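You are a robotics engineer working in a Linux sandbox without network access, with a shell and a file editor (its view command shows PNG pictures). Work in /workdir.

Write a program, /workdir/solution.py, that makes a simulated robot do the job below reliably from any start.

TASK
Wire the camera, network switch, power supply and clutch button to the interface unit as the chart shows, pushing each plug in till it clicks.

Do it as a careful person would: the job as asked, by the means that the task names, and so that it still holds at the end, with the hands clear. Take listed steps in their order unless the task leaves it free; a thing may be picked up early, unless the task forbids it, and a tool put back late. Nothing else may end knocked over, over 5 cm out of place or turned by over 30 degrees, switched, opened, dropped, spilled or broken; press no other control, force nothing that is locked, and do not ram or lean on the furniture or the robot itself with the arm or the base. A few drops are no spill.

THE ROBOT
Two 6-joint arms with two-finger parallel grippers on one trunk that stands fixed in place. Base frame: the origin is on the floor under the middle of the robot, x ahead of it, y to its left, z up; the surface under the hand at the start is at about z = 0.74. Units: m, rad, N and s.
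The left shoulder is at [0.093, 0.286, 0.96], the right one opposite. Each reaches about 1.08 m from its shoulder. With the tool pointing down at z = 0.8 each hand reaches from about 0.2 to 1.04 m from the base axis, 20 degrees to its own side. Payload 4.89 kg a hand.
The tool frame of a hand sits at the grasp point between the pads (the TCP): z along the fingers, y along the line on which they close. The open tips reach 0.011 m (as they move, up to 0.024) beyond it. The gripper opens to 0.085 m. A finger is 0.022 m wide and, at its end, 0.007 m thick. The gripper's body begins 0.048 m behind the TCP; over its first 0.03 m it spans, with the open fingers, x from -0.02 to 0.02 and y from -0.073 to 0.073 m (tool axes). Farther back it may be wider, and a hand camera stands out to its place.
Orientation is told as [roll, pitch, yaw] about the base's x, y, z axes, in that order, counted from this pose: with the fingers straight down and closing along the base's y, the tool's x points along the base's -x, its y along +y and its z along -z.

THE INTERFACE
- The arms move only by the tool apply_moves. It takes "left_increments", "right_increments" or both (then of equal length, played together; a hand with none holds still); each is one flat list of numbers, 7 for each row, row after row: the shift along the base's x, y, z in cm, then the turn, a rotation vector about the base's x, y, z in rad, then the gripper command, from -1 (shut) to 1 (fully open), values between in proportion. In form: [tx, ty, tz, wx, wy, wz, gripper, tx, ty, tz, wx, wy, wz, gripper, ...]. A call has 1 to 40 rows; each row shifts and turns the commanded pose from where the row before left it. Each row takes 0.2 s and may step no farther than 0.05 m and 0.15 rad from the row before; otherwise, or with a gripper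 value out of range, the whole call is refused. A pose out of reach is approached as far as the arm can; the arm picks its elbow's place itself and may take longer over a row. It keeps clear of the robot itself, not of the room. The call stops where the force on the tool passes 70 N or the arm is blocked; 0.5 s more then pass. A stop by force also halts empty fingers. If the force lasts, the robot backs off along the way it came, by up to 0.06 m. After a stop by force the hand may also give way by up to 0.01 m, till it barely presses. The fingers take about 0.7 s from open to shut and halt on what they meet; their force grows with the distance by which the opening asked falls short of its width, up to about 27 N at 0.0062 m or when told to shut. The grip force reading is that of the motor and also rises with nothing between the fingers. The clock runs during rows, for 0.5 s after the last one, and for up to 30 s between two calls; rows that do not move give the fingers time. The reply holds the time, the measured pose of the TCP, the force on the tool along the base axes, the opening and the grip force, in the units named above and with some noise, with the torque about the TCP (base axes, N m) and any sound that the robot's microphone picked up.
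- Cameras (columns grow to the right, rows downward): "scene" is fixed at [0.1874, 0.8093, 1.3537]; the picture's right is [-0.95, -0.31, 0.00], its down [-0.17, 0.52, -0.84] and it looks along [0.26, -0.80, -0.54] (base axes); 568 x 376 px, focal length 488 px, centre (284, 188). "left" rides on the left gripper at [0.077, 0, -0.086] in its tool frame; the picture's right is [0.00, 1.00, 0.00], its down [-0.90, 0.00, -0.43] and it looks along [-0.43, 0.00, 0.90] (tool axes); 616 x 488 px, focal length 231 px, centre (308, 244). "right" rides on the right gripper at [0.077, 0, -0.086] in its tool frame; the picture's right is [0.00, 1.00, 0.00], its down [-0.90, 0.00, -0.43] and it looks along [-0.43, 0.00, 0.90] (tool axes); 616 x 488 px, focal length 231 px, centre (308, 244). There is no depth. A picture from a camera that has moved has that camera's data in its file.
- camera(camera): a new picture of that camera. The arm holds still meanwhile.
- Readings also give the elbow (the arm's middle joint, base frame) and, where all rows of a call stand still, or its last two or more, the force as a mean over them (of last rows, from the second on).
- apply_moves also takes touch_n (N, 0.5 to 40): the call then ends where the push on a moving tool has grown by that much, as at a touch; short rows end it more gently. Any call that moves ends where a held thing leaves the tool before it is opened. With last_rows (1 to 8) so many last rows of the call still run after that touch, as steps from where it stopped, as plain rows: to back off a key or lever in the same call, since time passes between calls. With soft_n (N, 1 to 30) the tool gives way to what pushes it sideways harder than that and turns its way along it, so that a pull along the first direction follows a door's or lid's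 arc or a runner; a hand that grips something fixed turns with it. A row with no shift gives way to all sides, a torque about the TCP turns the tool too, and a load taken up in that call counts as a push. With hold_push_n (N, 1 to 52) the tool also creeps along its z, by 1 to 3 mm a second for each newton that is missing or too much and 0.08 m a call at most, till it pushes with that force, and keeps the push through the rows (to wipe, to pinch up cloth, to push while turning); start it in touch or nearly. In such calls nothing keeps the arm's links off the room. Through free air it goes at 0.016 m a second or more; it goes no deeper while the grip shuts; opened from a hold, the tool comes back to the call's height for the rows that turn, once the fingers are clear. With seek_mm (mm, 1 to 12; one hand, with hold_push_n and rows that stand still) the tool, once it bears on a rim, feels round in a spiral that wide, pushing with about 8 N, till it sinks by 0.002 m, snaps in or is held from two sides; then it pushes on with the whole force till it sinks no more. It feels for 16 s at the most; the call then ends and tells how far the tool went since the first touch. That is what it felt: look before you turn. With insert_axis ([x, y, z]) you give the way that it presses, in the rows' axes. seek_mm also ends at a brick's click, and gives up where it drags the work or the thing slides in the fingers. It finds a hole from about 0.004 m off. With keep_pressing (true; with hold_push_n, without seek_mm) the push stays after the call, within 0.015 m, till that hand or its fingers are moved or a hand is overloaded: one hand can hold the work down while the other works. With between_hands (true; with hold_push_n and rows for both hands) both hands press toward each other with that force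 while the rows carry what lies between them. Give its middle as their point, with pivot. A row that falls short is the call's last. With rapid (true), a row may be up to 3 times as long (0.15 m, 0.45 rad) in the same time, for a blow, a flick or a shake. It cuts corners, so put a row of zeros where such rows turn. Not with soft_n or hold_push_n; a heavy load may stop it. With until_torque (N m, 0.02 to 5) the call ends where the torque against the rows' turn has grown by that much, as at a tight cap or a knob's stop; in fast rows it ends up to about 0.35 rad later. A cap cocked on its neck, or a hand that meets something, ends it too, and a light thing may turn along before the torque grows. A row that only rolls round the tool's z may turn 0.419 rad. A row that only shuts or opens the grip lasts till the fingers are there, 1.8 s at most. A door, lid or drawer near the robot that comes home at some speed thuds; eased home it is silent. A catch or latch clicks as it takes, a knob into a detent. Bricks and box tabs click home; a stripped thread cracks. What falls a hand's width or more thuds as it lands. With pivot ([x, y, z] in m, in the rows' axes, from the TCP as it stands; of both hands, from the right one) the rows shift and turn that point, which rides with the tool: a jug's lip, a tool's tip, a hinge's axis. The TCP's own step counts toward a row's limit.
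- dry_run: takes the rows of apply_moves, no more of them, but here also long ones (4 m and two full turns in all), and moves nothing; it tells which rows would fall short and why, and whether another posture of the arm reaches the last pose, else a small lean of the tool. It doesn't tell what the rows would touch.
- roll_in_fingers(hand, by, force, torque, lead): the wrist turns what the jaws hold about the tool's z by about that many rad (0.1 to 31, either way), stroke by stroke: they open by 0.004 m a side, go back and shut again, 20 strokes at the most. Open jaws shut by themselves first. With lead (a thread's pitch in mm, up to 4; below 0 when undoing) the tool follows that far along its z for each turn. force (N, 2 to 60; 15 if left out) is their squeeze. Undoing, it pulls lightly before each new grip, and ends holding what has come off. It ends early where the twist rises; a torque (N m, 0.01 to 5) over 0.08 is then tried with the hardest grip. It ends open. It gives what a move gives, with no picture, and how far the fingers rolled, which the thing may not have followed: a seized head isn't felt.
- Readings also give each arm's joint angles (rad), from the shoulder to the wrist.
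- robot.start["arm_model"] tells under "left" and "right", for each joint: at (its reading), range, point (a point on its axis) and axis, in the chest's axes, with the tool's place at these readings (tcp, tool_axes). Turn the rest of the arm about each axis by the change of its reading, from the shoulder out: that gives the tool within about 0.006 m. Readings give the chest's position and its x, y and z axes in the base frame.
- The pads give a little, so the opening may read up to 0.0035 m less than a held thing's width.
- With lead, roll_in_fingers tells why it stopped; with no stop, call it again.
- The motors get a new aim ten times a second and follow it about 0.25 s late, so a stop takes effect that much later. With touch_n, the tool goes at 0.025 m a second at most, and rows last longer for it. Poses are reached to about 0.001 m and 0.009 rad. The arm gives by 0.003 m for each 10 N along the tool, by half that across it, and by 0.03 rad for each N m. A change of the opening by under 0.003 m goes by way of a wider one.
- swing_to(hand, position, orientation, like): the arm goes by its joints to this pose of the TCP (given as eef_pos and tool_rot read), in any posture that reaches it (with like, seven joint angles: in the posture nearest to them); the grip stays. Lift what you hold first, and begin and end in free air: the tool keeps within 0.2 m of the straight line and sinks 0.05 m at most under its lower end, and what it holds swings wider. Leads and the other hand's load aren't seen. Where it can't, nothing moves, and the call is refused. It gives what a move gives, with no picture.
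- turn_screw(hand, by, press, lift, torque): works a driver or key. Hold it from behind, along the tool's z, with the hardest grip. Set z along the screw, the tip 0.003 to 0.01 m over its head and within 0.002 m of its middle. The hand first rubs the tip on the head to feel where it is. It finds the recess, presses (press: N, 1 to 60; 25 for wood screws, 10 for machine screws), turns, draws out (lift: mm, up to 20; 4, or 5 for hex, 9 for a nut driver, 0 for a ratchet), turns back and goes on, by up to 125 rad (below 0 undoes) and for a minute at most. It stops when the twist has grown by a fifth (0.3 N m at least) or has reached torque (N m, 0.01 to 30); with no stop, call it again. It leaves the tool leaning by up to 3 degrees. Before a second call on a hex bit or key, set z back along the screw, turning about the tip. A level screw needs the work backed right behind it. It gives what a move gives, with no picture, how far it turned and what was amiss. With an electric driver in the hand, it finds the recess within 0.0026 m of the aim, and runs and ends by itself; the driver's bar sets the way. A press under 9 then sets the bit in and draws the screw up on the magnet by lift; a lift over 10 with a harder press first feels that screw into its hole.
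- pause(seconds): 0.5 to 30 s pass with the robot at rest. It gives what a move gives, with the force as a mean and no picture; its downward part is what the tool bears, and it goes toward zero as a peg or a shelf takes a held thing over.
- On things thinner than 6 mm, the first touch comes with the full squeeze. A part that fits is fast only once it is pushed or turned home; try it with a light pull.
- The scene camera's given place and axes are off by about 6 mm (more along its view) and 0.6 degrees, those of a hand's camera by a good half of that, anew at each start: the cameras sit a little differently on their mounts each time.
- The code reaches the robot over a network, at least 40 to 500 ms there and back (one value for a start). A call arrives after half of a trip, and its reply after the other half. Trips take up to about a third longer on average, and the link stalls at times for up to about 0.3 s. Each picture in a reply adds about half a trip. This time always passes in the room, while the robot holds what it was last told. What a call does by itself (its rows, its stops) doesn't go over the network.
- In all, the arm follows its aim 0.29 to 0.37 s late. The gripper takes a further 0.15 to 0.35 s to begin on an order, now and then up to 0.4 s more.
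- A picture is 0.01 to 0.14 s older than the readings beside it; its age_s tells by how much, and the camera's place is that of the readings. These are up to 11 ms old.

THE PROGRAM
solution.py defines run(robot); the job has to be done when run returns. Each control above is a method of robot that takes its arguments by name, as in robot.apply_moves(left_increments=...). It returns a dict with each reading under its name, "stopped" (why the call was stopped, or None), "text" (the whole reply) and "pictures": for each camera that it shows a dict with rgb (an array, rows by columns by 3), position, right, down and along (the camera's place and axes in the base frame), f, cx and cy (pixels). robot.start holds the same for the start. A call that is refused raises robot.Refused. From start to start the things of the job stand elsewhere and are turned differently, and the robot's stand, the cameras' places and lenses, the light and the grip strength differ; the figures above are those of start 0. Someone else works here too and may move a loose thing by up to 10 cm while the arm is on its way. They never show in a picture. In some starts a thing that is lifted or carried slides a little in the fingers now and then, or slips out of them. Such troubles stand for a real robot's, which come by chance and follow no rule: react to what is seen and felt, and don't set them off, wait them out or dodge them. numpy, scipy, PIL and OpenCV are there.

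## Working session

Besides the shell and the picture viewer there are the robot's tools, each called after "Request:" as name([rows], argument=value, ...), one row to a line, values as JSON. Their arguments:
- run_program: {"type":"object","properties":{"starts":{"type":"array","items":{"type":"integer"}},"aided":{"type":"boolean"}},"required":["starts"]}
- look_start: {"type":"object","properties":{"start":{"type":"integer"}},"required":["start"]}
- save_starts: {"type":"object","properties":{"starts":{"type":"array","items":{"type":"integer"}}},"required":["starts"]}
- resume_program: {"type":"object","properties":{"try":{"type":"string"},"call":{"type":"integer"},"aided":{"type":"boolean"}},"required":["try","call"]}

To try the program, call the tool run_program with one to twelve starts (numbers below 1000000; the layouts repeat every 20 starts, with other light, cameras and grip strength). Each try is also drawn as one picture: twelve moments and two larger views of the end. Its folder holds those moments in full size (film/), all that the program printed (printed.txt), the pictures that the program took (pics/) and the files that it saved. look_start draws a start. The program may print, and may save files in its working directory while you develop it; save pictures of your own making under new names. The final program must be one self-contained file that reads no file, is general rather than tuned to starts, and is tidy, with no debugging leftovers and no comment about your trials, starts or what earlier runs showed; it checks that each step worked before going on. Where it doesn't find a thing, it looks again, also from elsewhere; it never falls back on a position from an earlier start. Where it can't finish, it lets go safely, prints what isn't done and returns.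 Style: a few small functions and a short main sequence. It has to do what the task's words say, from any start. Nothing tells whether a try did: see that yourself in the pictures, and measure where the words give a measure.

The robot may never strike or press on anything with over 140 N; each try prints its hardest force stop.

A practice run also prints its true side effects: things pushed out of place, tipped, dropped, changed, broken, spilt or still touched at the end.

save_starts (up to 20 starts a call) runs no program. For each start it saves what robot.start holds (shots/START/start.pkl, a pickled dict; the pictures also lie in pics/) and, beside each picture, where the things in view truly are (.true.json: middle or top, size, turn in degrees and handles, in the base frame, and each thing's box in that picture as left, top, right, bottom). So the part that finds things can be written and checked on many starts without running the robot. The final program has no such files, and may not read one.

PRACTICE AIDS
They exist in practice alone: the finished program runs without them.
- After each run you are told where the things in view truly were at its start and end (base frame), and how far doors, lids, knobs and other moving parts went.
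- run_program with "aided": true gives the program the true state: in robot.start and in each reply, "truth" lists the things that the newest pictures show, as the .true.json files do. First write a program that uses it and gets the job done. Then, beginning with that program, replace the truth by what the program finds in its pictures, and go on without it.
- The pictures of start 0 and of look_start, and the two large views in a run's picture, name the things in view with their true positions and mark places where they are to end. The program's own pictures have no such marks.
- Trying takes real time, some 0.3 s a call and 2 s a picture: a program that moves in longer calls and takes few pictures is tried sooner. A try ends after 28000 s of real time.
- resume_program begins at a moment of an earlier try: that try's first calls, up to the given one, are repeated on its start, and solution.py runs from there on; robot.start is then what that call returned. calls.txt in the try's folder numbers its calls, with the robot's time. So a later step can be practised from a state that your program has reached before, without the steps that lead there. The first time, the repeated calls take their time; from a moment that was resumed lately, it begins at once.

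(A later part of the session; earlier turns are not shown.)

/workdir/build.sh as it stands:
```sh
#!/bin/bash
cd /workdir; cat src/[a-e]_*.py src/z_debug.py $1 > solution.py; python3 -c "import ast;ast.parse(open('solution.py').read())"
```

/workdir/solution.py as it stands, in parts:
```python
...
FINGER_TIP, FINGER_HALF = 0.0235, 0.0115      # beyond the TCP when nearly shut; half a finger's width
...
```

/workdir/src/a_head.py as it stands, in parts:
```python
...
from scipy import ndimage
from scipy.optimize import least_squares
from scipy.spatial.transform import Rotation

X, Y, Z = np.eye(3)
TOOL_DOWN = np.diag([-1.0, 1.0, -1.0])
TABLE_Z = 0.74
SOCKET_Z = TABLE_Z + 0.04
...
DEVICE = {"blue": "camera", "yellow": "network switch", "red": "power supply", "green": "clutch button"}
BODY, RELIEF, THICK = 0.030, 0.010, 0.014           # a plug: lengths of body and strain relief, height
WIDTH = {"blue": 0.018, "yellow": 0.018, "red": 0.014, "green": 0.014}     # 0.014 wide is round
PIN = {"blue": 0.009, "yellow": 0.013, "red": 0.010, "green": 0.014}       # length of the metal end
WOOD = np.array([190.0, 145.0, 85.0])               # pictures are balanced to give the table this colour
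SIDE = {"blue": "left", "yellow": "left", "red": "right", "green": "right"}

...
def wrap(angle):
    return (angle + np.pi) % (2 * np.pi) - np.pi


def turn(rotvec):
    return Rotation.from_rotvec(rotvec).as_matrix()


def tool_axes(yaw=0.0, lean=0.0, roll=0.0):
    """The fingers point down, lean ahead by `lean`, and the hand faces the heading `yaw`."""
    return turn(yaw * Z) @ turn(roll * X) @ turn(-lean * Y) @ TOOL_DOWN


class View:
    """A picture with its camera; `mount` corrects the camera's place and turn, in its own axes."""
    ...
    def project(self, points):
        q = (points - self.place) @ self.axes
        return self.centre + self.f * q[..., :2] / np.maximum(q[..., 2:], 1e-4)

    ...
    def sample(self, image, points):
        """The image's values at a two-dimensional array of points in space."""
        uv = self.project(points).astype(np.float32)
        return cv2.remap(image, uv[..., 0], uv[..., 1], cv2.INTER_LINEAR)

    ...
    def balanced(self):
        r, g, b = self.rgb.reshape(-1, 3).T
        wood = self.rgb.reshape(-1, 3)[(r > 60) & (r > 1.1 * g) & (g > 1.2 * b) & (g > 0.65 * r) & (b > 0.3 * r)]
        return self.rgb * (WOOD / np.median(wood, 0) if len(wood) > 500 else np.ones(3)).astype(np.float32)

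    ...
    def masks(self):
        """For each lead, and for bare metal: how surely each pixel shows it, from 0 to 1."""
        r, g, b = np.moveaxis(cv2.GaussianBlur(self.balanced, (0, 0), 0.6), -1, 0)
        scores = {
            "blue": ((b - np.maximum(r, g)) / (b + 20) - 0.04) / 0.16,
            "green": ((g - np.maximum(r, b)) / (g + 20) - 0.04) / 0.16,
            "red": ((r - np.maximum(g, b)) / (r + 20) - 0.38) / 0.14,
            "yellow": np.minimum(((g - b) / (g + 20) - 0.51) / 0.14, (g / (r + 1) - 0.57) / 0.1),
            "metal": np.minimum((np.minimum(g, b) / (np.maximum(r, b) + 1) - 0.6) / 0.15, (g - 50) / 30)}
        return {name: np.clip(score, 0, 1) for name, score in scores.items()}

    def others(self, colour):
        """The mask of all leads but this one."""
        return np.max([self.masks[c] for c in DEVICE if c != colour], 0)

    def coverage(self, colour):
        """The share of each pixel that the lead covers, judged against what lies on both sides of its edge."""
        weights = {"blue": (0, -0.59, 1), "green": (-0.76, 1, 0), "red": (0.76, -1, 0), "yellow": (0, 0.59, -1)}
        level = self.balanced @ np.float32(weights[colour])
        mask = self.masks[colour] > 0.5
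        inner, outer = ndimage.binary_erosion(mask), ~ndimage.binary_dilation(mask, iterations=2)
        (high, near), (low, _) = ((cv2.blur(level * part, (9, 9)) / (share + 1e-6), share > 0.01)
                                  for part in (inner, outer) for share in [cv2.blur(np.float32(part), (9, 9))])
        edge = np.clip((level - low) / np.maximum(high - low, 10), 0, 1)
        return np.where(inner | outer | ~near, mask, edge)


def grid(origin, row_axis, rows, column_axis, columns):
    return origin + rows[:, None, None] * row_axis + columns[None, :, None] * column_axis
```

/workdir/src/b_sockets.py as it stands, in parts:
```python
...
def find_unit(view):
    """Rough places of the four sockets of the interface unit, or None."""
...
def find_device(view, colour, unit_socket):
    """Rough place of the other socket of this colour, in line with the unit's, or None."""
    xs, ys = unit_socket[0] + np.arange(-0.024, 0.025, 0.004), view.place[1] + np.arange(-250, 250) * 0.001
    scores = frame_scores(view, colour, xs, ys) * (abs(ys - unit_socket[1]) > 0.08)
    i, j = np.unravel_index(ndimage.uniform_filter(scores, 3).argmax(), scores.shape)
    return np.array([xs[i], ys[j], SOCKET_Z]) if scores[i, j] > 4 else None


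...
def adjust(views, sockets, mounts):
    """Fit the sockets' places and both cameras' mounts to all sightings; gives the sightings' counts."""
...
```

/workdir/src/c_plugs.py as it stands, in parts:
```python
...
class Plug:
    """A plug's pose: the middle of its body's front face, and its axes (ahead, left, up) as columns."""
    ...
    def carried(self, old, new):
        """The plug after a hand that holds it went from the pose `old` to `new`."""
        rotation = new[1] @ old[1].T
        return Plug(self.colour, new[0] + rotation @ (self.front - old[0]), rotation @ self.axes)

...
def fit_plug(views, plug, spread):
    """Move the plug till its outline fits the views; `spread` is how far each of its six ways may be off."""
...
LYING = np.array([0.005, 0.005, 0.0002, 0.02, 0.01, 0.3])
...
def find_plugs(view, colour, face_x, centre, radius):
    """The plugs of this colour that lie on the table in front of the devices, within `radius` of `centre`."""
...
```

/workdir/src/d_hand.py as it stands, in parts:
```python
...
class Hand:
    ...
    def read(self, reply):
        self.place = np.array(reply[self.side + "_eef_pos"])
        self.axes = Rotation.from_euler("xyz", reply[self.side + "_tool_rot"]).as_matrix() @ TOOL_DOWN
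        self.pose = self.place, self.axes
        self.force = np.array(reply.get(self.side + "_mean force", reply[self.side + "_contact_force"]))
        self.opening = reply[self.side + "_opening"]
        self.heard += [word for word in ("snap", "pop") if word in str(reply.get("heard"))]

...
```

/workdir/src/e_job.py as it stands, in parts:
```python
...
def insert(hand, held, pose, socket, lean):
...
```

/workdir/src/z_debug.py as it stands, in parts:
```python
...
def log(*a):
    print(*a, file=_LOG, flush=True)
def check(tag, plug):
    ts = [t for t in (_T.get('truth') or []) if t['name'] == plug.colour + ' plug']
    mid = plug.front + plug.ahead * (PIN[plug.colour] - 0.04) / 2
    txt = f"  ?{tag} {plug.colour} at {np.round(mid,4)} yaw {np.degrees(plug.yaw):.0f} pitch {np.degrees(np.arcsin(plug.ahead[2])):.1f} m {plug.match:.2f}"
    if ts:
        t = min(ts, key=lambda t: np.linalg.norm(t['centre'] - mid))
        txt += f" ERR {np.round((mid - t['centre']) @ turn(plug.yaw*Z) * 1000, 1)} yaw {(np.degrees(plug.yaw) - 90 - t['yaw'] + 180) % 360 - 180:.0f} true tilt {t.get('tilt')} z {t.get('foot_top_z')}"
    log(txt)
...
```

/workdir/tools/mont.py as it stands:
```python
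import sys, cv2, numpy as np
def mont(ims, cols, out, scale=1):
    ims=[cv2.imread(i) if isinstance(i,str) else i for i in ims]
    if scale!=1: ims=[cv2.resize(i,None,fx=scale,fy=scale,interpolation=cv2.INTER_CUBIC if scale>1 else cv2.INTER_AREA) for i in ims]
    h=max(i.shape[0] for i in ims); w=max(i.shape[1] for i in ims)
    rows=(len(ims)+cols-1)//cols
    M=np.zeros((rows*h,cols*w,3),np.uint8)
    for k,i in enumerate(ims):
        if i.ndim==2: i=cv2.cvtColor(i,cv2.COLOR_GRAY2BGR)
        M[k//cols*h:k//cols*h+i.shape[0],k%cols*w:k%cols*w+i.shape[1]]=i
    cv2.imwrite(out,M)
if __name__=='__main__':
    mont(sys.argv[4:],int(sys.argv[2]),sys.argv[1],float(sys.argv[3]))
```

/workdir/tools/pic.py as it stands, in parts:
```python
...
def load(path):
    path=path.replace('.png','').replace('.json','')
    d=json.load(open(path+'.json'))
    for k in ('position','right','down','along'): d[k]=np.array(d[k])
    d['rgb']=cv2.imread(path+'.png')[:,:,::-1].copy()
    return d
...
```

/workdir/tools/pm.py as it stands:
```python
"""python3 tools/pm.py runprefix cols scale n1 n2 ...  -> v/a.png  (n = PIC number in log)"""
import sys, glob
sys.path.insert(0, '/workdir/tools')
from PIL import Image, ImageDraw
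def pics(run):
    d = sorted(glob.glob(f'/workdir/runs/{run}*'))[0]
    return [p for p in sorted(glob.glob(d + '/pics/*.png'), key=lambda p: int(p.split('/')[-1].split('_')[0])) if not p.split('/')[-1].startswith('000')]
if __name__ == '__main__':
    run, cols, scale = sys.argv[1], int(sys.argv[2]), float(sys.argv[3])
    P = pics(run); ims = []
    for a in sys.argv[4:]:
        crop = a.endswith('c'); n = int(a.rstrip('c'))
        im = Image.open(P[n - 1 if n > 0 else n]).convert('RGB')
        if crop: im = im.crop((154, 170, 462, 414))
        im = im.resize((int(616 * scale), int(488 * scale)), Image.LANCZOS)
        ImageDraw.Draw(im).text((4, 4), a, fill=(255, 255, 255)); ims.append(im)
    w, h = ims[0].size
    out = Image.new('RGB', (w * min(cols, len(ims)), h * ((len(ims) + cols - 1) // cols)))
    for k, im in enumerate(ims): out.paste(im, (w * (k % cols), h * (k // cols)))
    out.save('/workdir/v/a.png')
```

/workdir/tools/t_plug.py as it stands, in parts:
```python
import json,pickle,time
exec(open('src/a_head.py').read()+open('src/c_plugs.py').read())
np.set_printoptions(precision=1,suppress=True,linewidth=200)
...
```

View /workdir/v/a.png

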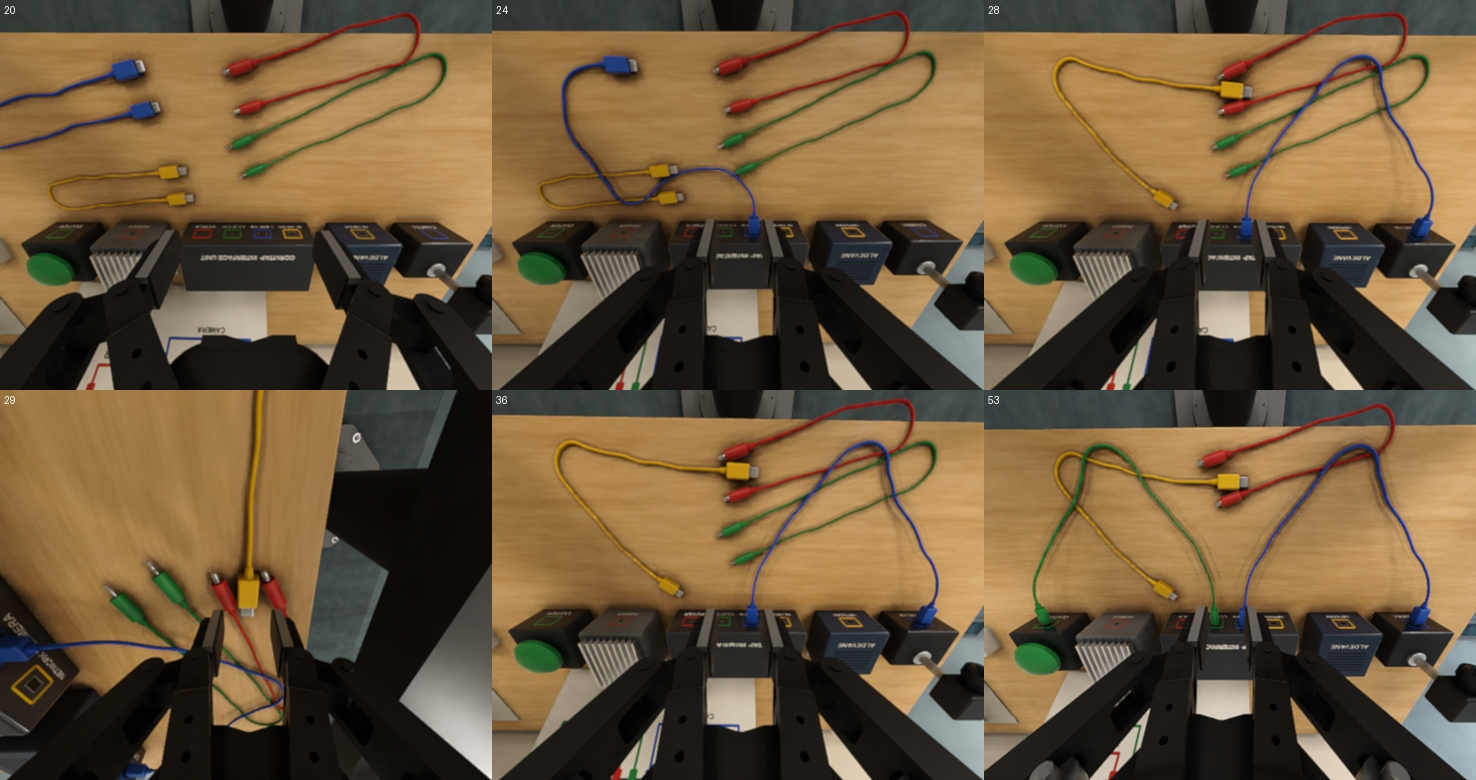

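```bash
cd /workdir && python3 - <<'EOF'
import json,glob,numpy as np
for s in range(20):
    T={}
    for f in glob.glob(f'shots/{s}/**/*.true.json',recursive=True):
        d=json.load(open(f)); d=d['things'] if isinstance(d,dict) else d
        for t in d:
            k=(t['name'],tuple(np.round(t.get('centre',t.get('top',[0,0,0])),2)))
            T[k]=t
    if s==0: print(sorted(set(k[0] for k in T)))
    u=[t for k,t in T.items() if 'interface' in k[0]]
    g=[t for k,t in T.items() if 'gear cover' in k[0] or 'pinion' in k[0]]
    print(s,[ (t['name'],np.round(t['centre'][:2],3).tolist()) for t in u+g], end=' ')
    print([(k[0][0],np.round(t['centre'][:2],2).tolist(),int(t['yaw']+90)) for k,t in sorted(T.items()) if 'plug' in k[0]])
EOF
```

```text
['blue lead', 'blue plug', 'green lead', 'green plug', 'red lead', 'red plug', 'yellow lead', 'yellow plug']
0 [] [('b', [0.34, 0.05], 109), ('b', [0.39, 0.07], 109), ('g', [0.49, 0.19], -85), ('g', [0.54, 0.19], -85), ('r', [0.34, 0.15], 266), ('r', [0.39, 0.15], 266), ('y', [0.45, 0.07], 99), ('y', [0.5, 0.08], 99)]
1 [('gear cover', [0.58, -0.59])] [('b', [0.27, -0.16], 102), ('b', [0.32, -0.15], 102), ('g', [0.37, -0.01], -66), ('g', [0.41, 0.01], -66), ('r', [0.27, -0.01], -74), ('r', [0.32, 0.0], -74), ('y', [0.41, -0.13], 96), ('y', [0.46, -0.12], 96)]
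2 [('gear cover', [0.68, -0.69])] [('b', [0.38, -0.21], 120), ('b', [0.43, -0.18], 118), ('g', [0.51, -0.07], 236), ('g', [0.55, -0.1], 236), ('r', [0.37, -0.02], 258), ('r', [0.42, -0.02], 259), ('y', [0.53, -0.2], 53), ('y', [0.57, -0.22], 57)]
3 [] [('b', [0.29, -0.1], 87), ('b', [0.34, -0.1], 87), ('g', [0.4, 0.16], -79), ('g', [0.45, 0.17], -79), ('r', [0.26, 0.1], 267), ('r', [0.31, 0.1], 267), ('y', [0.34, -0.01], 64), ('y', [0.39, -0.03], 64)]
4 [('gear cover', [0.63, -0.69])] [('b', [0.35, -0.16], 83), ('b', [0.4, -0.17], 83), ('g', [0.46, -0.09], -64), ('g', [0.51, -0.06], -64), ('r', [0.46, 0.09], -79), ('r', [0.51, 0.1], -79), ('y', [0.45, -0.21], 126), ('y', [0.5, -0.18], 126)]
5 [('gear cover', [0.68, -0.49])] [('b', [0.38, -0.06], 78), ('b', [0.42, -0.07], 78), ('g', [0.52, 0.25], -56), ('g', [0.56, 0.27], -56), ('r', [0.36, 0.1], -85), ('r', [0.41, 0.1], -85), ('y', [0.49, -0.06], 112), ('y', [0.54, -0.04], 112)]
6 [('gear cover', [0.58, -0.69])] [('b', [0.35, -0.15], 77), ('g', [0.41, -0.03], -66), ('g', [0.46, -0.01], -66), ('y', [0.42, -0.12], 66), ('y', [0.47, -0.14], 66)]
7 [] [('b', [0.3, -0.12], 109), ('b', [0.35, -0.11], 109), ('g', [0.44, 0.15], -88), ('g', [0.49, 0.15], -88), ('r', [0.26, 0.14], -77), ('r', [0.31, 0.15], -77), ('y', [0.37, -0.02], 62), ('y', [0.41, -0.05], 62)]
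8 [] [('b', [0.3, -0.1], 78), ('b', [0.35, -0.11], 78), ('g', [0.44, 0.18], -68), ('g', [0.48, 0.2], -68), ('r', [0.29, 0.09], -68), ('r', [0.34, 0.11], -68), ('y', [0.43, 0.04], 94), ('y', [0.48, 0.04], 94)]
9 [] [('b', [0.33, -0.15], 98), ('b', [0.38, -0.14], 98), ('g', [0.48, 0.03], 256), ('g', [0.52, 0.01], 256), ('r', [0.34, 0.02], 268), ('r', [0.39, 0.02], 268), ('y', [0.47, -0.24], 80), ('y', [0.52, -0.25], 80)]
10 [('gear cover', [0.68, -0.64])] [('b', [0.39, -0.14], 81), ('b', [0.44, -0.15], 73), ('g', [0.5, 0.07], -86), ('g', [0.55, 0.07], -86), ('r', [0.36, -0.01], 265), ('r', [0.41, -0.02], 265), ('y', [0.49, -0.13], 69), ('y', [0.55, -0.14], 64)]
11 [] [('b', [0.44, -0.12], 116), ('b', [0.48, -0.1], 107), ('g', [0.56, 0.0], -83), ('g', [0.61, 0.01], -83), ('r', [0.44, 0.01], -75), ('r', [0.48, 0.03], -75), ('y', [0.56, -0.08], 71), ('y', [0.61, -0.1], 77)]
12 [] [('b', [0.34, -0.01], 118), ('b', [0.38, 0.02], 118), ('g', [0.46, 0.06], 258), ('g', [0.51, 0.04], 258), ('r', [0.41, 0.2], -79), ('r', [0.46, 0.2], -79), ('y', [0.46, -0.09], 121), ('y', [0.51, -0.06], 121)]
13 [] [('b', [0.36, 0.07], 90), ('b', [0.41, 0.07], 90), ('g', [0.51, 0.28], 244), ('g', [0.55, 0.25], 244), ('r', [0.4, 0.26], 263), ('r', [0.45, 0.25], 263), ('y', [0.52, -0.05], 90), ('y', [0.57, -0.05], 90)]
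14 [] [('b', [0.42, -0.11], 75), ('b', [0.47, -0.12], 75), ('g', [0.56, 0.08], 246), ('g', [0.61, 0.06], 246), ('r', [0.46, 0.16], 262), ('r', [0.51, 0.15], 262), ('y', [0.55, -0.16], 97), ('y', [0.6, -0.16], 97)]
15 [] [('b', [0.43, 0.02], 129), ('b', [0.47, 0.05], 129), ('g', [0.56, 0.18], -75), ('g', [0.61, 0.2], -75), ('r', [0.44, 0.15], -69), ('r', [0.49, 0.17], -69), ('y', [0.56, -0.05], 118), ('y', [0.6, -0.03], 118)]
16 [] [('b', [0.25, -0.14], 91), ('b', [0.3, -0.14], 91), ('g', [0.35, 0.03], 251), ('g', [0.4, 0.01], 251), ('r', [0.2, -0.02], 266), ('r', [0.26, -0.02], 266), ('y', [0.36, -0.12], 109), ('y', [0.41, -0.11], 109)]
17 [] [('b', [0.38, 0.01], 104), ('b', [0.43, 0.02], 103), ('g', [0.51, 0.06], -80), ('g', [0.56, 0.07], -80), ('r', [0.36, 0.08], -74), ('r', [0.41, 0.09], -74), ('y', [0.5, -0.05], 91), ('y', [0.54, -0.04], 87)]
18 [] [('b', [0.33, -0.07], 105), ('b', [0.38, -0.06], 104), ('g', [0.42, 0.01], 264), ('g', [0.47, 0.0], 268), ('r', [0.33, 0.07], 251), ('r', [0.38, 0.05], 254), ('y', [0.46, -0.19], 63), ('y', [0.52, -0.22], 63)]
19 [('gear cover', [0.68, -0.64])] [('b', [0.37, -0.06], 96), ('b', [0.42, -0.05], 96), ('g', [0.52, 0.14], 270), ('g', [0.57, 0.14], 270), ('r', [0.4, 0.06], -68), ('r', [0.45, 0.08], -68), ('y', [0.48, -0.12], 95), ('y', [0.53, -0.12], 95)]
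```

```bash
cd /workdir && grep -n "sightings" -A3 runs/011_start1/log.txt | cut -c1-600; cat tools/pic.py | head -30; cat > /tmp/t1.py <<'EOF'
import sys; sys.path.insert(0,'/workdir/tools')
exec(open('/workdir/src/a_head.py').read())
from pm import pics
from pic import load
from mont import mont
ims=[]
for run,n in (('011',24),('011',29),('011',46),('011',53)):
    v=View(load(pics(run)[n-1]),np.zeros(6))
    m=v.masks
    o=np.zeros(v.rgb.shape,np.uint8)
    o[m['metal']>.5]=(200,200,200)
    o[v.balanced.max(-1)<45]=(80,0,80)
    for c,col in (('blue',(255,0,0)),('green',(0,255,0)),('red',(0,0,255)),('yellow',(0,255,255))): o[m[c]>.5]=col
    ims.append(o)
mont(ims,2,'/workdir/v/a.png')
EOF
python3 /tmp/t1.py
```

```text
46:sightings 72 [0.5316 2.1506 2.2348] [12, 13, 13, 12, 8, 3, 8, 3] {'left': array([-0.0007, -0.0015,  0.0016,  0.0078, -0.0001, -0.0029]), 'right': array([ 0.0031, -0.0007, -0.0019,  0.0042, -0.0054,  0.0044])} [[ 0.5148  0.5148  0.5148  0.5149  0.5148  0.5146  0.5149  0.5152]
47- [-0.0784 -0.0264  0.0256  0.0776 -0.2005 -0.3255  0.1997  0.3247]
48- [ 0.7798  0.7798  0.7798  0.7798  0.7797  0.7799  0.7797  0.7797]]
49-===== blue unit
import json, cv2, numpy as np
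def load(path):
    path=path.replace('.png','').replace('.json','')
    d=json.load(open(path+'.json'))
    for k in ('position','right','down','along'): d[k]=np.array(d[k])
    d['rgb']=cv2.imread(path+'.png')[:,:,::-1].copy()
    return d
def proj(c,P):
    P=np.asarray(P,float)-c['position']; z=P@c['along']
    return np.stack([c['cx']+c['f']*(P@c['right'])/z, c['cy']+c['f']*(P@c['down'])/z],-1)
def ray(c,uv):
    uv=np.asarray(uv,float)
    return c['along']+((uv[...,0:1]-c['cx'])/c['f'])*c['right']+((uv[...,1:2]-c['cy'])/c['f'])*c['down']
def tri(obs):
    A=np.zeros((3,3)); b=np.zeros(3)
    for c,uv in obs:
        d=ray(c,uv); d/=np.linalg.norm(d); M=np.eye(3)-np.outer(d,d); A+=M; b+=M@c['position']
    P=np.linalg.solve(A,b)
    return P,[np.round(proj(c,P)-uv,1) for c,uv in obs]
def warp(c,o,u,v,w,h,res):
    a,b=np.meshgrid(np.arange(w)*res,np.arange(h)*res)
    uv=proj(c,np.asarray(o)+a[...,None]*np.asarray(u)+b[...,None]*np.asarray(v)).astype(np.float32)
    return cv2.remap(c['rgb'],uv[...,0],uv[...,1],cv2.INTER_CUBIC)
```

View /workdir/v/a.png

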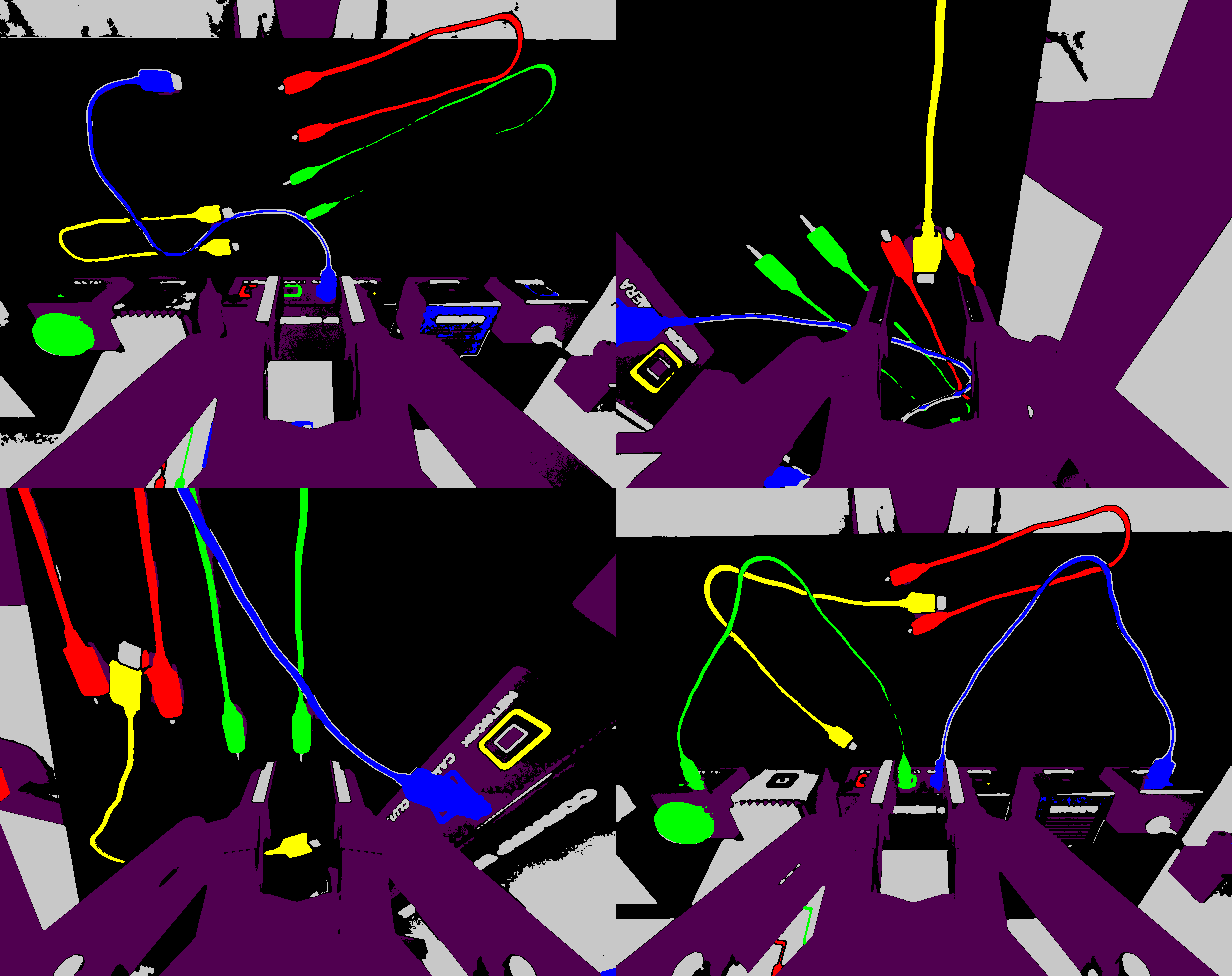

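```bash
cd /workdir && python3 - <<'EOF'
s=open('src/a_head.py').read()
s=s.replace('''            "green": ((g - np.maximum(r, b)) / (g + 20) - 0.04) / 0.16,
''','''            "green": np.minimum(((g - r) / (g + 20) + 0.12) / 0.16, ((g - b) / (g + 20) - 0.12) / 0.12),
''')
s=s.replace('''from scipy.optimize import least_squares
''','''from scipy.optimize import least_squares
from scipy.spatial import cKDTree
''')
s=s.replace('''    def coverage(self, colour):''','''    def not_table(self):
        return np.maximum(np.max(list(self.masks.values()), 0), self.balanced.max(-1) < 35)

    def coverage(self, colour):''')
s=s.replace('''def turn(rotvec):''','''def heading(yaw):
    return np.stack([np.cos(yaw), np.sin(yaw), np.zeros_like(yaw)], -1)


def turn(rotvec):''')
open('src/a_head.py','w').write(s)

s=open('src/c_plugs.py').read()
s+='''

def trace_cable(view, plug):
    """Points 6 mm apart along a lying plug's cable, each with the heading that leads back to the plug."""
    image = view.masks[plug.colour] + 0.5 * view.others(plug.colour)
    point, yaw = plug.front - plug.ahead * (BODY + 0.015), plug.yaw
    point[2] = TABLE_Z + 0.003
    bends, reach, cable = np.linspace(-0.4, 0.4, 17), np.arange(2, 16)[:, None] * 0.001, []
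    for _ in range(40):
        cable.append((point, yaw))
        scores = view.sample(image, point - heading(yaw + bends)[:, None] * reach).mean(1) - 0.2 * abs(bends)
        if scores.max() < 0.3:
            break
        yaw = yaw + bends[scores.argmax()]
        point = point - 0.006 * heading(yaw)
    return cable


class Clutter:
    """What lies on the table round a plug: points of other leads, and of all that isn't seen to be bare table."""

    def __init__(self, view, plug):
        steps = np.arange(-0.3, 0.3, 0.0015)
        table = grid(plug.middle * [1, 1, 0] + (TABLE_Z + 0.005) * Z, X, steps, Y, steps)
        self.foreign = table[view.sample(view.others(plug.colour), table) > 0.5]
        self.things = table[view.sample(1 - view.not_table(), table) < 0.5]

    def hinders(self, grip, held_width, ahead):
        """Whether a finger would land on something, or another lead crosses up to `ahead` of the pads' middle."""
        outer, count = grip.width / 2 + FINGER_THICK + 0.0015, 0
        for points, front, inner in ((self.foreign, ahead, 0), (self.things, FINGER_HALF, held_width / 2 + 0.004)):
            along, across, _ = ((points - grip.pad) @ turn(grip.angles[0] * Z)).T
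            beside = (abs(along) < FINGER_HALF + 0.002) & (abs(across) < outer)
            before = (along > 0) & (along < front) & (abs(across) < held_width / 2)
            count += ((beside | before) & (abs(across) >= inner)).sum()
        return count > 3
'''
open('src/c_plugs.py','w').write(s)
EOF
cat > src/d_hand.py <<'EOF'


# ---------------------------------------------------------------- hands

class Hand:
    """One arm. Its poses are asked for as a place and the angles (yaw, lean, roll) of `tool_axes`."""

    def __init__(self, robot, side):
        self.robot, self.side = robot, side
        self.mount, self.angles, self.heard, self.parked = np.zeros(6), np.zeros(3), set(), False
        self.read(robot.start)
        self.width = self.opening
        self.take_pose_as_aim()

    def read(self, reply):
        self.place = np.array(reply[self.side + "_eef_pos"])
        self.axes = Rotation.from_euler("xyz", reply[self.side + "_tool_rot"]).as_matrix() @ TOOL_DOWN
        self.pose = self.place, self.axes
        self.opening = reply[self.side + "_opening"]
        self.heard |= {word for word in ("snap", "pop") if word in str(reply.get("heard"))}

    def take_pose_as_aim(self):
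        yaw, roll, pitch = Rotation.from_matrix(self.axes @ TOOL_DOWN).as_euler("ZXY")
        self.aim, self.angles = self.pose, np.array([self.angles[0] + wrap(yaw - self.angles[0]), -pitch, roll])

    def rows(self, path, step, step_turn):
        """The rows that take the commanded pose through the path's places and angles."""
        (place, axes), angles, rows = self.aim, self.angles, []
        for goal, goal_angles in path:
            start, swing = place, np.subtract(goal_angles, angles)
            count = int(max(np.linalg.norm(goal - start) / step, abs(swing).sum() / step_turn)) + 1
            for share in np.arange(1, count + 1) / count:
                next_place, next_axes = start + share * (goal - start), tool_axes(*(angles + share * swing))
                rows.append([*(next_place - place) * 100, *Rotation.from_matrix(next_axes @ axes.T).as_rotvec()])
                place, axes = next_place, next_axes
            angles = angles + swing
        return rows

    def arguments(self, rows):
        grip = min(self.width / 0.0425 - 1, 1)
        return {self.side + "_increments": [float(value) for row in rows for value in (*row, grip)]}

    def reaches(self, *path):
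        return "fall short" not in self.robot.dry_run(**self.arguments(self.rows(path, 0.3, 0.7)))["text"]

    def move(self, place=None, angles=None, width=None, step=0.04, rest=0, **options):
        """Go straight to the pose and rest there for some rows; tells whether the hand got there unstopped."""
        place = self.aim[0] if place is None else place
        angles = self.angles if angles is None else np.array(angles, float)
        self.width, self.parked = self.width if width is None else width, False
        rows = self.rows([(place, angles)], step, min(0.11, 5 * step)) + [[0] * 6] * rest
        for first in range(0, len(rows), 40):
            reply = self.robot.apply_moves(**self.arguments(rows[first:first + 40]), **options)
            self.read(reply)
            if reply["stopped"] or "out of reach" in reply["text"] or "hold_push_n" in options:
                self.take_pose_as_aim()
                return False
        self.aim, self.angles = (place, tool_axes(*angles)), angles
        return True

    def settle(self, place, angles, tolerance):
        """Go to the pose, then take out what the joints' friction leaves of the error."""
        for tries_left in range(6, -1, -1):
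            if not self.move(place, angles, step=0.015):
                return False
            error = place - self.place
            twist = Rotation.from_matrix(tool_axes(*angles) @ self.axes.T).as_rotvec()
            twist *= np.linalg.norm(twist) > 0.012
            if not tries_left or (np.linalg.norm(error) < tolerance and not twist.any()):
                return np.linalg.norm(error) < 0.004
            self.aim = place - 0.75 * error, turn(-twist) @ self.aim[1]

    def look(self):
        return View(self.robot.camera(camera=self.side)["pictures"][self.side], self.mount)

    def look_from(self, place, angles, width=None):
        self.move(place, angles, width, rest=2)
        return self.look()

    def let_go(self, width):
        """Open a little and draw the fingers back along themselves."""
        self.move(width=width, rest=1)
        self.move(self.place - 0.05 * self.axes[:, 2], step=0.015)
        self.rise()

    def rise(self):
        if self.place[2] < TRAVEL_Z - 0.01:
            self.move(np.array([self.place[0] - 0.01, self.place[1], TRAVEL_Z]))

    def park(self):
        if not self.parked:
            self.rise()
            self.move(np.array([0.42, 0.6 if self.side == "left" else -0.6, 1.05]), (0, 0, 0))
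            self.parked = True


class Grip:
    """A way to take hold at `pad`, a point on a plug's axis; the fingertips go `depth` below that point."""

    def __init__(self, pad, angles, width, depth=0.0065):
        self.pad, self.angles, self.width = pad, np.array(angles, float), width
        axes = tool_axes(*angles)
        lowest = abs(axes[2]) @ [FINGER_HALF, width / 2 + FINGER_THICK, FINGER_TIP]
        self.place = pad + axes[:, 2] * (lowest - depth) / axes[2, 2]
        self.pose = self.place, self.angles
        self.above = np.array([*self.place[:2], TRAVEL_Z]), self.angles

    def hand_points(self):
        """Points on the fingers, their linkage, the gripper's body and its camera."""
        back, half = np.arange(0, 0.2, 0.006), self.width / 2
        half_x = np.interp(back, [0.037, 0.055, 0.085, 0.09], [FINGER_HALF, 0.02, 0.02, 0.045])
        half_y = np.interp(back, [0.035, 0.047, 0.088], [half + FINGER_THICK, half + 0.032, 0.066])
        points = [np.stack([a * half_x, b * half_y, FINGER_TIP - back], 1)
                  for a in (-1, 0, 1) for b in np.linspace(-1, 1, 7)]
        points.append([(x, y, -0.072) for x in (0.06, 0.1) for y in (-0.025, 0, 0.025)])
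        return self.place + np.concatenate(points) @ tool_axes(*self.angles).T

    def take(self, hand):
        """Lower the open fingers and shut them; fails if they land on something."""
        if not hand.settle(self.place + 0.022 * Z, self.angles, 0.0012):
            return False
        hand.move(self.place, step=0.004, touch_n=4)
        if hand.place[2] - self.place[2] > 0.0045:
            return False
        hand.move(width=0, rest=1)
        return True
EOF
python3 - <<'EOF'
s=open('/workdir/src/a_head.py').read()
s=s.replace('''SIDE = {''','''FINGER_TIP, FINGER_HALF, FINGER_THICK = 0.0235, 0.0115, 0.007     # reach beyond the TCP, half width, thickness
PAD_BACK = 0.018                  # the pads' middle goes this far behind the front of a plug's body
TRAVEL_Z = TABLE_Z + 0.16         # the fingers pass over leads and plugs at this height of the TCP
SIDE = {''')
open('/workdir/src/a_head.py','w').write(s)
EOF
cat > src/e_job.py <<'EOF'


# ---------------------------------------------------------------- the bench

def locate_sockets(hands):
    """Find all eight sockets and calibrate both hand cameras on them."""
    left, right = hands["left"], hands["right"]
    left.park()
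    for x, y in ((0.45, -0.05), (0.4, 0.1), (0.5, -0.2)):
        sockets = find_unit(right.look_from(np.array([x, y, 0.94]), (0, 0.5, 0)))
        if sockets:
            break
    middle = np.mean(list(sockets.values()), 0)
    views = []
    for hand, sign in ((right, -1), (left, 1)):
        hand.move(middle + [-0.1, sign * 0.05, 0.16], (0, 0.5, 0))
        for offset, angles in (((-0.09, 0.0, 0.09), (0, 0.5, 0)),
                               ((-0.075, 0.0, 0.06), (0.6, 0.5, 0)),
                               ((-0.075, 0.0, 0.06), (0, 0.55, 0.5)),
                               ((-0.075, 0.0, 0.06), (-0.6, 0.5, 0)),
                               ((-0.075, 0.0, 0.06), (0, 0.55, -0.5)),
                               ((-0.055, sign * 0.052, 0.035), (0, 0.2, 0))):
            views.append((hand.side, hand.look_from(middle + offset, angles)))
        for y in (0.2, 0.325):
            views.append((hand.side, hand.look_from(middle + [-0.06, sign * y, 0.045], (0, 0.3, 0))))
            colour = {0.2: ("red", "yellow"), 0.325: ("green", "blue")}[y][sign > 0]
            sockets[colour, "device"] = find_device(views[-1][1], colour, sockets[colour, "unit"])
        views.append((hand.side, hand.look_from(middle + [-0.1, sign * 0.25, 0.08], (0, 0.5, 0))))
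        hand.park()
    mounts = {side: hand.mount for side, hand in hands.items()}
    for _ in range(3):
        sightings = adjust(views, sockets, mounts)
    log('sightings', len(sightings), np.sort([s[2] for s in sightings])[[len(sightings)//2,-2,-1]], [sum(s[1]==k for s in sightings) for k in sockets], mounts, np.array(list(sockets.values())).T)
    for side, hand in hands.items():
        hand.mount = mounts[side]
    return sockets


class Bench:
    """The hands, the sockets, which of these hold their plug, and the places where a grip has failed."""

    def __init__(self, hands, sockets):
        self.hands, self.sockets, self.seated, self.failed = hands, sockets, set(), []
        self.face_x, self.middle_y = np.mean(list(sockets.values()), 0)[:2]

    def use(self, side):
        self.hands[OTHER[side]].park()
        return self.hands[side]

    def allows(self, grip):
        """Whether the grip is a new one and keeps the hand off the devices and the seated plugs."""
        x, y, z = grip.hand_points().T
        ahead, height = x - self.face_x, z - TABLE_Z
        camera_post = abs(y - self.sockets["blue", "device"][1]) < 0.05
        hits = (ahead > -0.004) & (height < np.where(camera_post, 0.19, 0.095))
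        for key in self.seated:
            hits |= (ahead > -0.048) & (abs(y - self.sockets[key][1]) < 0.014) & (z < SOCKET_Z + 0.012)
        return not hits.any() and all(np.linalg.norm(grip.pad - pad) > 0.008 for pad in self.failed)

    def loose_plugs(self, view, colour, centre, radius):
        plugs = find_plugs(view, colour, self.face_x, centre, radius)
        seated = [view.project(self.sockets[key] - BODY / 2 * X) for key in self.seated if key[0] == colour]
        return [plug for plug in plugs if all(np.linalg.norm(view.project(plug.middle) - s) > 15 for s in seated)]


def search(bench, hand, colour, count):
    """Look over the table for that many loose plugs; those nearest to the devices come first."""
    plugs = []
    for x, y, z, yaw in ((-0.12, 0, 0.22, 0), (-0.1, -0.2, 0.2, 0), (-0.1, 0.2, 0.21, 0), (-0.22, 0, 0.2, 0)):
        view = hand.look_from(np.array([bench.face_x + x, bench.middle_y + y, TABLE_Z + z]), (yaw, 0, 0))
        for plug in sorted(bench.loose_plugs(view, colour, view.place, 0.4), key=lambda p: -p.match):
            if all(np.linalg.norm(plug.middle - known.middle) > 0.015 for known in plugs):
                plugs.append(plug)
                check('survey', plug)
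        if len(plugs) >= count:
            break
    return sorted(plugs[:count], key=lambda p: -p.middle[0])


def look_down_on(bench, hand, plug):
    """A view from straight above the plug, and the plug as it shows there, or None."""
    near_post = plug.middle[0] > bench.face_x - 0.12 and plug.middle[1] > bench.sockets["blue", "device"][1] - 0.13
    place = np.array([plug.middle[0] + 0.055, plug.middle[1], TABLE_Z + (0.22 if near_post else 0.14)])
    view = hand.look_from(place, (0, -0.2, 0))
    plugs = bench.loose_plugs(view, plug.colour, plug.middle, 0.05)
    return view, min(plugs, key=lambda p: np.linalg.norm(p.middle - plug.middle), default=None)


# ---------------------------------------------------------------- freeing a plug

def open_place(bench, clutter, plug, cable):
    """Where to draw the last point of this stretch of cable, so that the plug trails onto open table."""
    (start, yaw), length = cable[-1], 0.03 + 0.006 * (len(cable) - 1)
    moved = cKDTree([plug.tip, plug.front, plug.middle] + [point for point, _ in cable])
    things = np.concatenate([clutter.foreign, clutter.things[moved.query(clutter.things)[0] > 0.018]])
    ways, distances = (part.ravel() for part in np.meshgrid(np.linspace(-1.5, 1.5, 21), np.arange(0.05, 0.17, 0.01)))
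    goals = start - heading(yaw + ways) * distances[:, None]
    yaws = np.arctan2(*(plug.middle - goals).T[1::-1])
    ends = goals + heading(yaws) * length
    room = np.min([cKDTree(things).query(ends + heading(yaws) * s)[0] for s in (-0.015, 0, 0.02)], 0)
    scores = (np.minimum(room, 0.035) - 0.05 * distances - 0.02 * np.maximum(abs(yaws) - 1.6, 0)
              - np.maximum(ends[:, 0] - bench.face_x + 0.08, 0) - 10 * np.maximum(goals[:, 0] - bench.face_x + 0.06, 0)
              - np.maximum(bench.face_x - 0.26 - goals[:, 0], 0))
    return goals[scores.argmax()], yaws[scores.argmax()]


def drag_clear(bench, hand, view, plug):
    """Pinch the cable as near to the plug as there is room, and draw the plug onto open table."""
    clutter, cable = Clutter(view, plug), trace_cable(view, plug)
    for k, (point, yaw) in enumerate(cable):
        rolls = (0,) if k else (0, 0.3, -0.3, 0.5, -0.5)
        for angles in [(wrap(yaw + half_turn), 0, roll) for roll in rolls for half_turn in (0, np.pi)]:
            grip = Grip(point, angles, 0.016, depth=0.004)
            if not bench.allows(grip) or clutter.hinders(grip, 0.006, 0):
                continue
            goal, goal_yaw = open_place(bench, clutter, plug, cable[:k + 1])
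            end = Grip(goal, grip.angles + [wrap(goal_yaw - yaw), 0, 0], 0.016, depth=0.001)
            if not hand.reaches(grip.above, grip.pose, end.pose):
                continue
            log('-- drag', k, len(cable), grip.pad, grip.angles, '->', goal, goal_yaw)
            hand.move(*grip.above, grip.width)
            if grip.take(hand) and hand.opening > 0.0005:
                hand.move(hand.place + 0.018 * Z, step=0.01)
                hand.move(end.place + 0.016 * Z, end.angles, step=0.005, touch_n=6)
                hand.move(np.array([*hand.place[:2], end.place[2]]), step=0.005, touch_n=3)
            bench.failed.append(grip.pad)
            hand.let_go(grip.width)
            return True
    return False


# ---------------------------------------------------------------- plugging in

HELD = np.array([0.002, 0.0005, 0.002, 0.01, 0.15, 0.02])


def body_grip(plug, lean):
    return Grip(plug.front - plug.ahead * PAD_BACK, (plug.yaw, lean, 0), WIDTH[plug.colour] + 0.011)


def choose_grip(bench, hand, view, plug, key):
    """A grip on the plug's body that is free, within reach and fit for this socket, or None."""
    clutter = Clutter(view, plug)
    for lean in (0.3, 0.45) if key == ("blue", "device") else (0.1, 0.3, 0.45):
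        grip = body_grip(plug, lean)
        seat = body_grip(Plug(plug.colour, bench.sockets[key], np.eye(3)), lean)
        if (bench.allows(grip) and not clutter.hinders(grip, WIDTH[plug.colour], PAD_BACK + PIN[plug.colour])
                and hand.reaches(grip.above, grip.pose, grip.above, seat.above, seat.pose)):
            return grip
    return None


def pick(bench, hand, plug, grip):
    """Take the plug; gives it as it sits in the tool's frame, or None."""
    hand.move(*grip.above, grip.width)
    seen = fit_plug([hand.look_from(grip.place + 0.05 * Z, grip.angles)], plug, LYING)
    check('close', seen)
    if seen.match < 0.6 or np.linalg.norm(seen.middle - plug.middle) > 0.005:
        return None
    lean = grip.angles[1]
    grip = Grip(body_grip(seen, lean).pad, (grip.angles[0] + wrap(seen.yaw - plug.yaw), lean, 0), grip.width)
    if not grip.take(hand) or abs(hand.opening - WIDTH[plug.colour]) > 0.002:
        bench.failed.append(grip.pad)
        hand.let_go(grip.width)
        return None
    axes = hand.axes @ tool_axes(0, lean, 0).T
    held = Plug(plug.colour, seen.front - axes[:, 1] * ((seen.front - hand.place) @ axes[:, 1]), axes)
    return held.carried(hand.pose, (np.zeros(3), np.eye(3)))


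def as_held(hand, held):
    """The plug in the tool's frame as the camera shows it, or None if it has slid too far."""
    expected = held.carried((np.zeros(3), np.eye(3)), hand.pose)
    seen = fit_plug([hand.look()], expected, HELD)
    check('carried', expected)
    check('fit', seen)
    slip = np.linalg.norm(seen.tip - expected.tip)
    log('slip', slip, (seen.tip - expected.tip), np.arcsin(seen.ahead[2]))
    if seen.match < 0.7 or slip > 0.008 or seen.ahead @ expected.ahead < np.cos(0.2):
        return None
    return held if slip < 0.003 else seen.carried(hand.pose, (np.zeros(3), np.eye(3)))


def push_home(hand, touch, colour):
    """Push on from `touch`, where the plug's tip meets the socket; feel for the hole if it bears on the rim."""
    hand.heard.discard("snap")
    hand.move(touch + 0.006 * X, step=0.002, touch_n=6)
    if hand.place[0] - touch[0] > 0.003 and "snap" not in hand.heard:
        hand.move(touch + (PIN[colour] + 0.009) * X, step=0.002, touch_n=17)
    if "snap" not in hand.heard:
        hand.move(rest=3, hold_push_n=18, seek_mm=5, insert_axis=[1, 0, 0])
    log('depth', hand.place - touch, hand.heard)
    return "snap" in hand.heard


def insert(hand, held, socket, lean):
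    """Carry the plug high over the other leads to its socket and push it in; tells whether it clicked."""
    angles = (0, lean, 0)
    touch = socket - tool_axes(*angles) @ held.tip
    high = np.array([touch[0] - 0.07, touch[1], TABLE_Z + 0.2])
    first = hand.place + 0.25 * (high - hand.place)
    for place, turned, step in ((hand.place + 0.03 * Z, hand.angles, 0.01),
                                (np.array([*first[:2], high[2]]), hand.angles, 0.025),
                                (high, angles, 0.025),
                                (touch - 0.025 * X + 0.02 * Z, angles, 0.025),
                                (touch - 0.018 * X, angles, 0.015)):
        if not hand.move(place, turned, step=step) or hand.opening < THICK - 0.003:
            return False
    held = as_held(hand, held)
    if held is None:
        return False
    touch = socket - tool_axes(*angles) @ held.tip
    return hand.settle(touch - 0.005 * X, angles, 0.0008) and push_home(hand, touch, held.colour)


def put_back(hand, grip):
    """Lay the plug down where it was taken, if it is still in the fingers."""
    hand.move(hand.place - 0.03 * X * (hand.place[2] < TRAVEL_Z), step=0.01)
    hand.rise()
    if hand.opening > 0.002:
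        hand.move(*grip.above, step=0.025)
        hand.move(grip.place + 0.03 * Z, step=0.025)
        hand.move(grip.place + 0.002 * Z, step=0.004, touch_n=4)
    hand.let_go(grip.width)


def plug_in(bench, hand, plug, grip, key):
    held = pick(bench, hand, plug, grip)
    if held is None:
        hand.rise()
    elif insert(hand, held, bench.sockets[key], grip.angles[1]):
        bench.seated.add(key)
        hand.let_go(grip.width)
    else:
        put_back(hand, grip)


def work_on(bench, hand, colour, ends):
    """Plug in one loose end of the lead, or else draw one clear; tells whether this hand could do either."""
    blocked = []
    for plug, end in zip(search(bench, hand, colour, len(ends)), ends):
        view, plug = look_down_on(bench, hand, plug)
        if plug is None:
            continue
        check('above', plug)
        grip = choose_grip(bench, hand, view, plug, (colour, end))
        log('=====', colour, end, 'BLOCKED' if grip is None else grip.angles)
        if grip is not None:
            plug_in(bench, hand, plug, grip, (colour, end))
            return True
        blocked.append((view, plug))
    return any(drag_clear(bench, hand, view, plug) for view, plug in blocked)


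def wire(bench, colour):
    side = SIDE[colour]
    for _ in range(10):
        ends = [end for end in ("unit", "device") if (colour, end) not in bench.seated]
        if not ends:
            return
        if not work_on(bench, bench.use(side), colour, ends):
            side = OTHER[side]


def inspect(bench):
    """Look at each plug that has clicked in, and strike off those that have come out again."""
    for key in sorted(bench.seated, key=lambda key: bench.sockets[key][1]):
        socket = bench.sockets[key]
        hand = bench.use("left" if socket[1] > bench.middle_y else "right")
        if hand.parked:
            hand.move(socket + [-0.1, 0, 0.16], (0, 0, 0), 0.06)
        view = hand.look_from(socket + [-0.06, 0, 0.085], (0, 0.1, 0), 0.06)
        seen = fit_plug([view], Plug(key[0], socket, np.eye(3)), np.array([0.004, 0.001, 0.0003, 0.01, 0.01, 0.03]))
        log('inspect', key, round(seen.match, 2), (seen.front - socket) * 1000)
        check('seat', seen)
        if seen.match < 0.6:
            bench.seated.remove(key)


def run(robot):
    hands = {side: Hand(robot, side) for side in ("left", "right")}
    bench = Bench(hands, locate_sockets(hands))
    for _ in range(2):
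        for colour in DEVICE:
            wire(bench, colour)
        inspect(bench)
        if len(bench.seated) == len(bench.sockets):
            break
    for hand in hands.values():
        hand.park()
    print("Not plugged:", set(bench.sockets) - bench.seated)
EOF
echo 'OTHER = {"left": "right", "right": "left"}' > /tmp/l; sed -i '/^SIDE = /r /tmp/l' src/a_head.py; ./build.sh; cat > /tmp/t2.py <<'EOF'
import sys; sys.path.insert(0,'/workdir/tools')
for f in 'a_head b_sockets c_plugs d_hand e_job'.split(): exec(open(f'/workdir/src/{f}.py').read())
from pm import pics
from pic import load
from mont import mont
import time
S={('blue','device'):np.array([.5148,.325,.78]),('blue','unit'):np.array([.5148,.026,.78]),('x','y'):np.array([.5148,-.35,.78])}
b=Bench({},S)
ims=[]
for run,n in (('011',20),('011',24),('011',28),('011',53)):
    v=View(load(pics(run)[n-1]),np.zeros(6))
    im=cv2.resize(v.rgb[:300,:,::-1].astype(np.uint8),None,fx=1.3,fy=1.3)
    P=lambda p: tuple((v.project(p)*1.3).astype(int).tolist())
    for c in DEVICE:
        for p in find_plugs(v,c,b.face_x,v.place,.4):
            t=time.time()
            cl=Clutter(v,p); cab=trace_cable(v,p); g=body_grip(p,.1)
            ok=b.allows(g) and not cl.hinders(g,WIDTH[c],PAD_BACK+PIN[c])
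            cv2.circle(im,P(p.middle),4,(255,255,255) if ok else (0,0,0),-1)
            if not ok:
                first=None
                for k,(pt,yaw) in enumerate(cab):
                    fr=[r for r in ((0,) if k else (0,.3,-.3,.5,-.5)) for g in [Grip(pt,(yaw,0,r),.016,.004)] if b.allows(g) and not cl.hinders(g,.006,0)]
                    cv2.circle(im,P(pt),1,(255,255,255) if fr else (0,0,0),-1)
                    if fr and first is None: first=k; print(n,c,k,fr)
                if first is not None:
                    goal,gy=open_place(b,cl,p,cab[:first+1])
                    cv2.arrowedLine(im,P(cab[first][0]),P(goal),(255,0,255),1)
                    cv2.circle(im,P(goal+heading(gy)*(.03+.006*first)),5,(255,0,255),1)
    ims.append(im)
mont(ims,2,'/workdir/v/a.png')
EOF
python3 /tmp/t2.py
```

```text
20 yellow 0 [-0.3, -0.5]
24 yellow 0 [0, -0.3, -0.5]
24 green 0 [0, 0.3, -0.3, 0.5]
28 yellow 0 [0, 0.3, -0.3, 0.5, -0.5]
28 yellow 0 [-0.3, -0.5]
28 red 2 [0]
28 red 0 [0, 0.3, -0.3, 0.5, -0.5]
53 yellow 0 [0, 0.3, -0.3, 0.5, -0.5]
53 yellow 0 [-0.3, -0.5]
53 red 2 [0]
53 red 0 [0, 0.3, -0.3, 0.5, -0.5]
53 green 11 [0]
53 green 7 [0]
```

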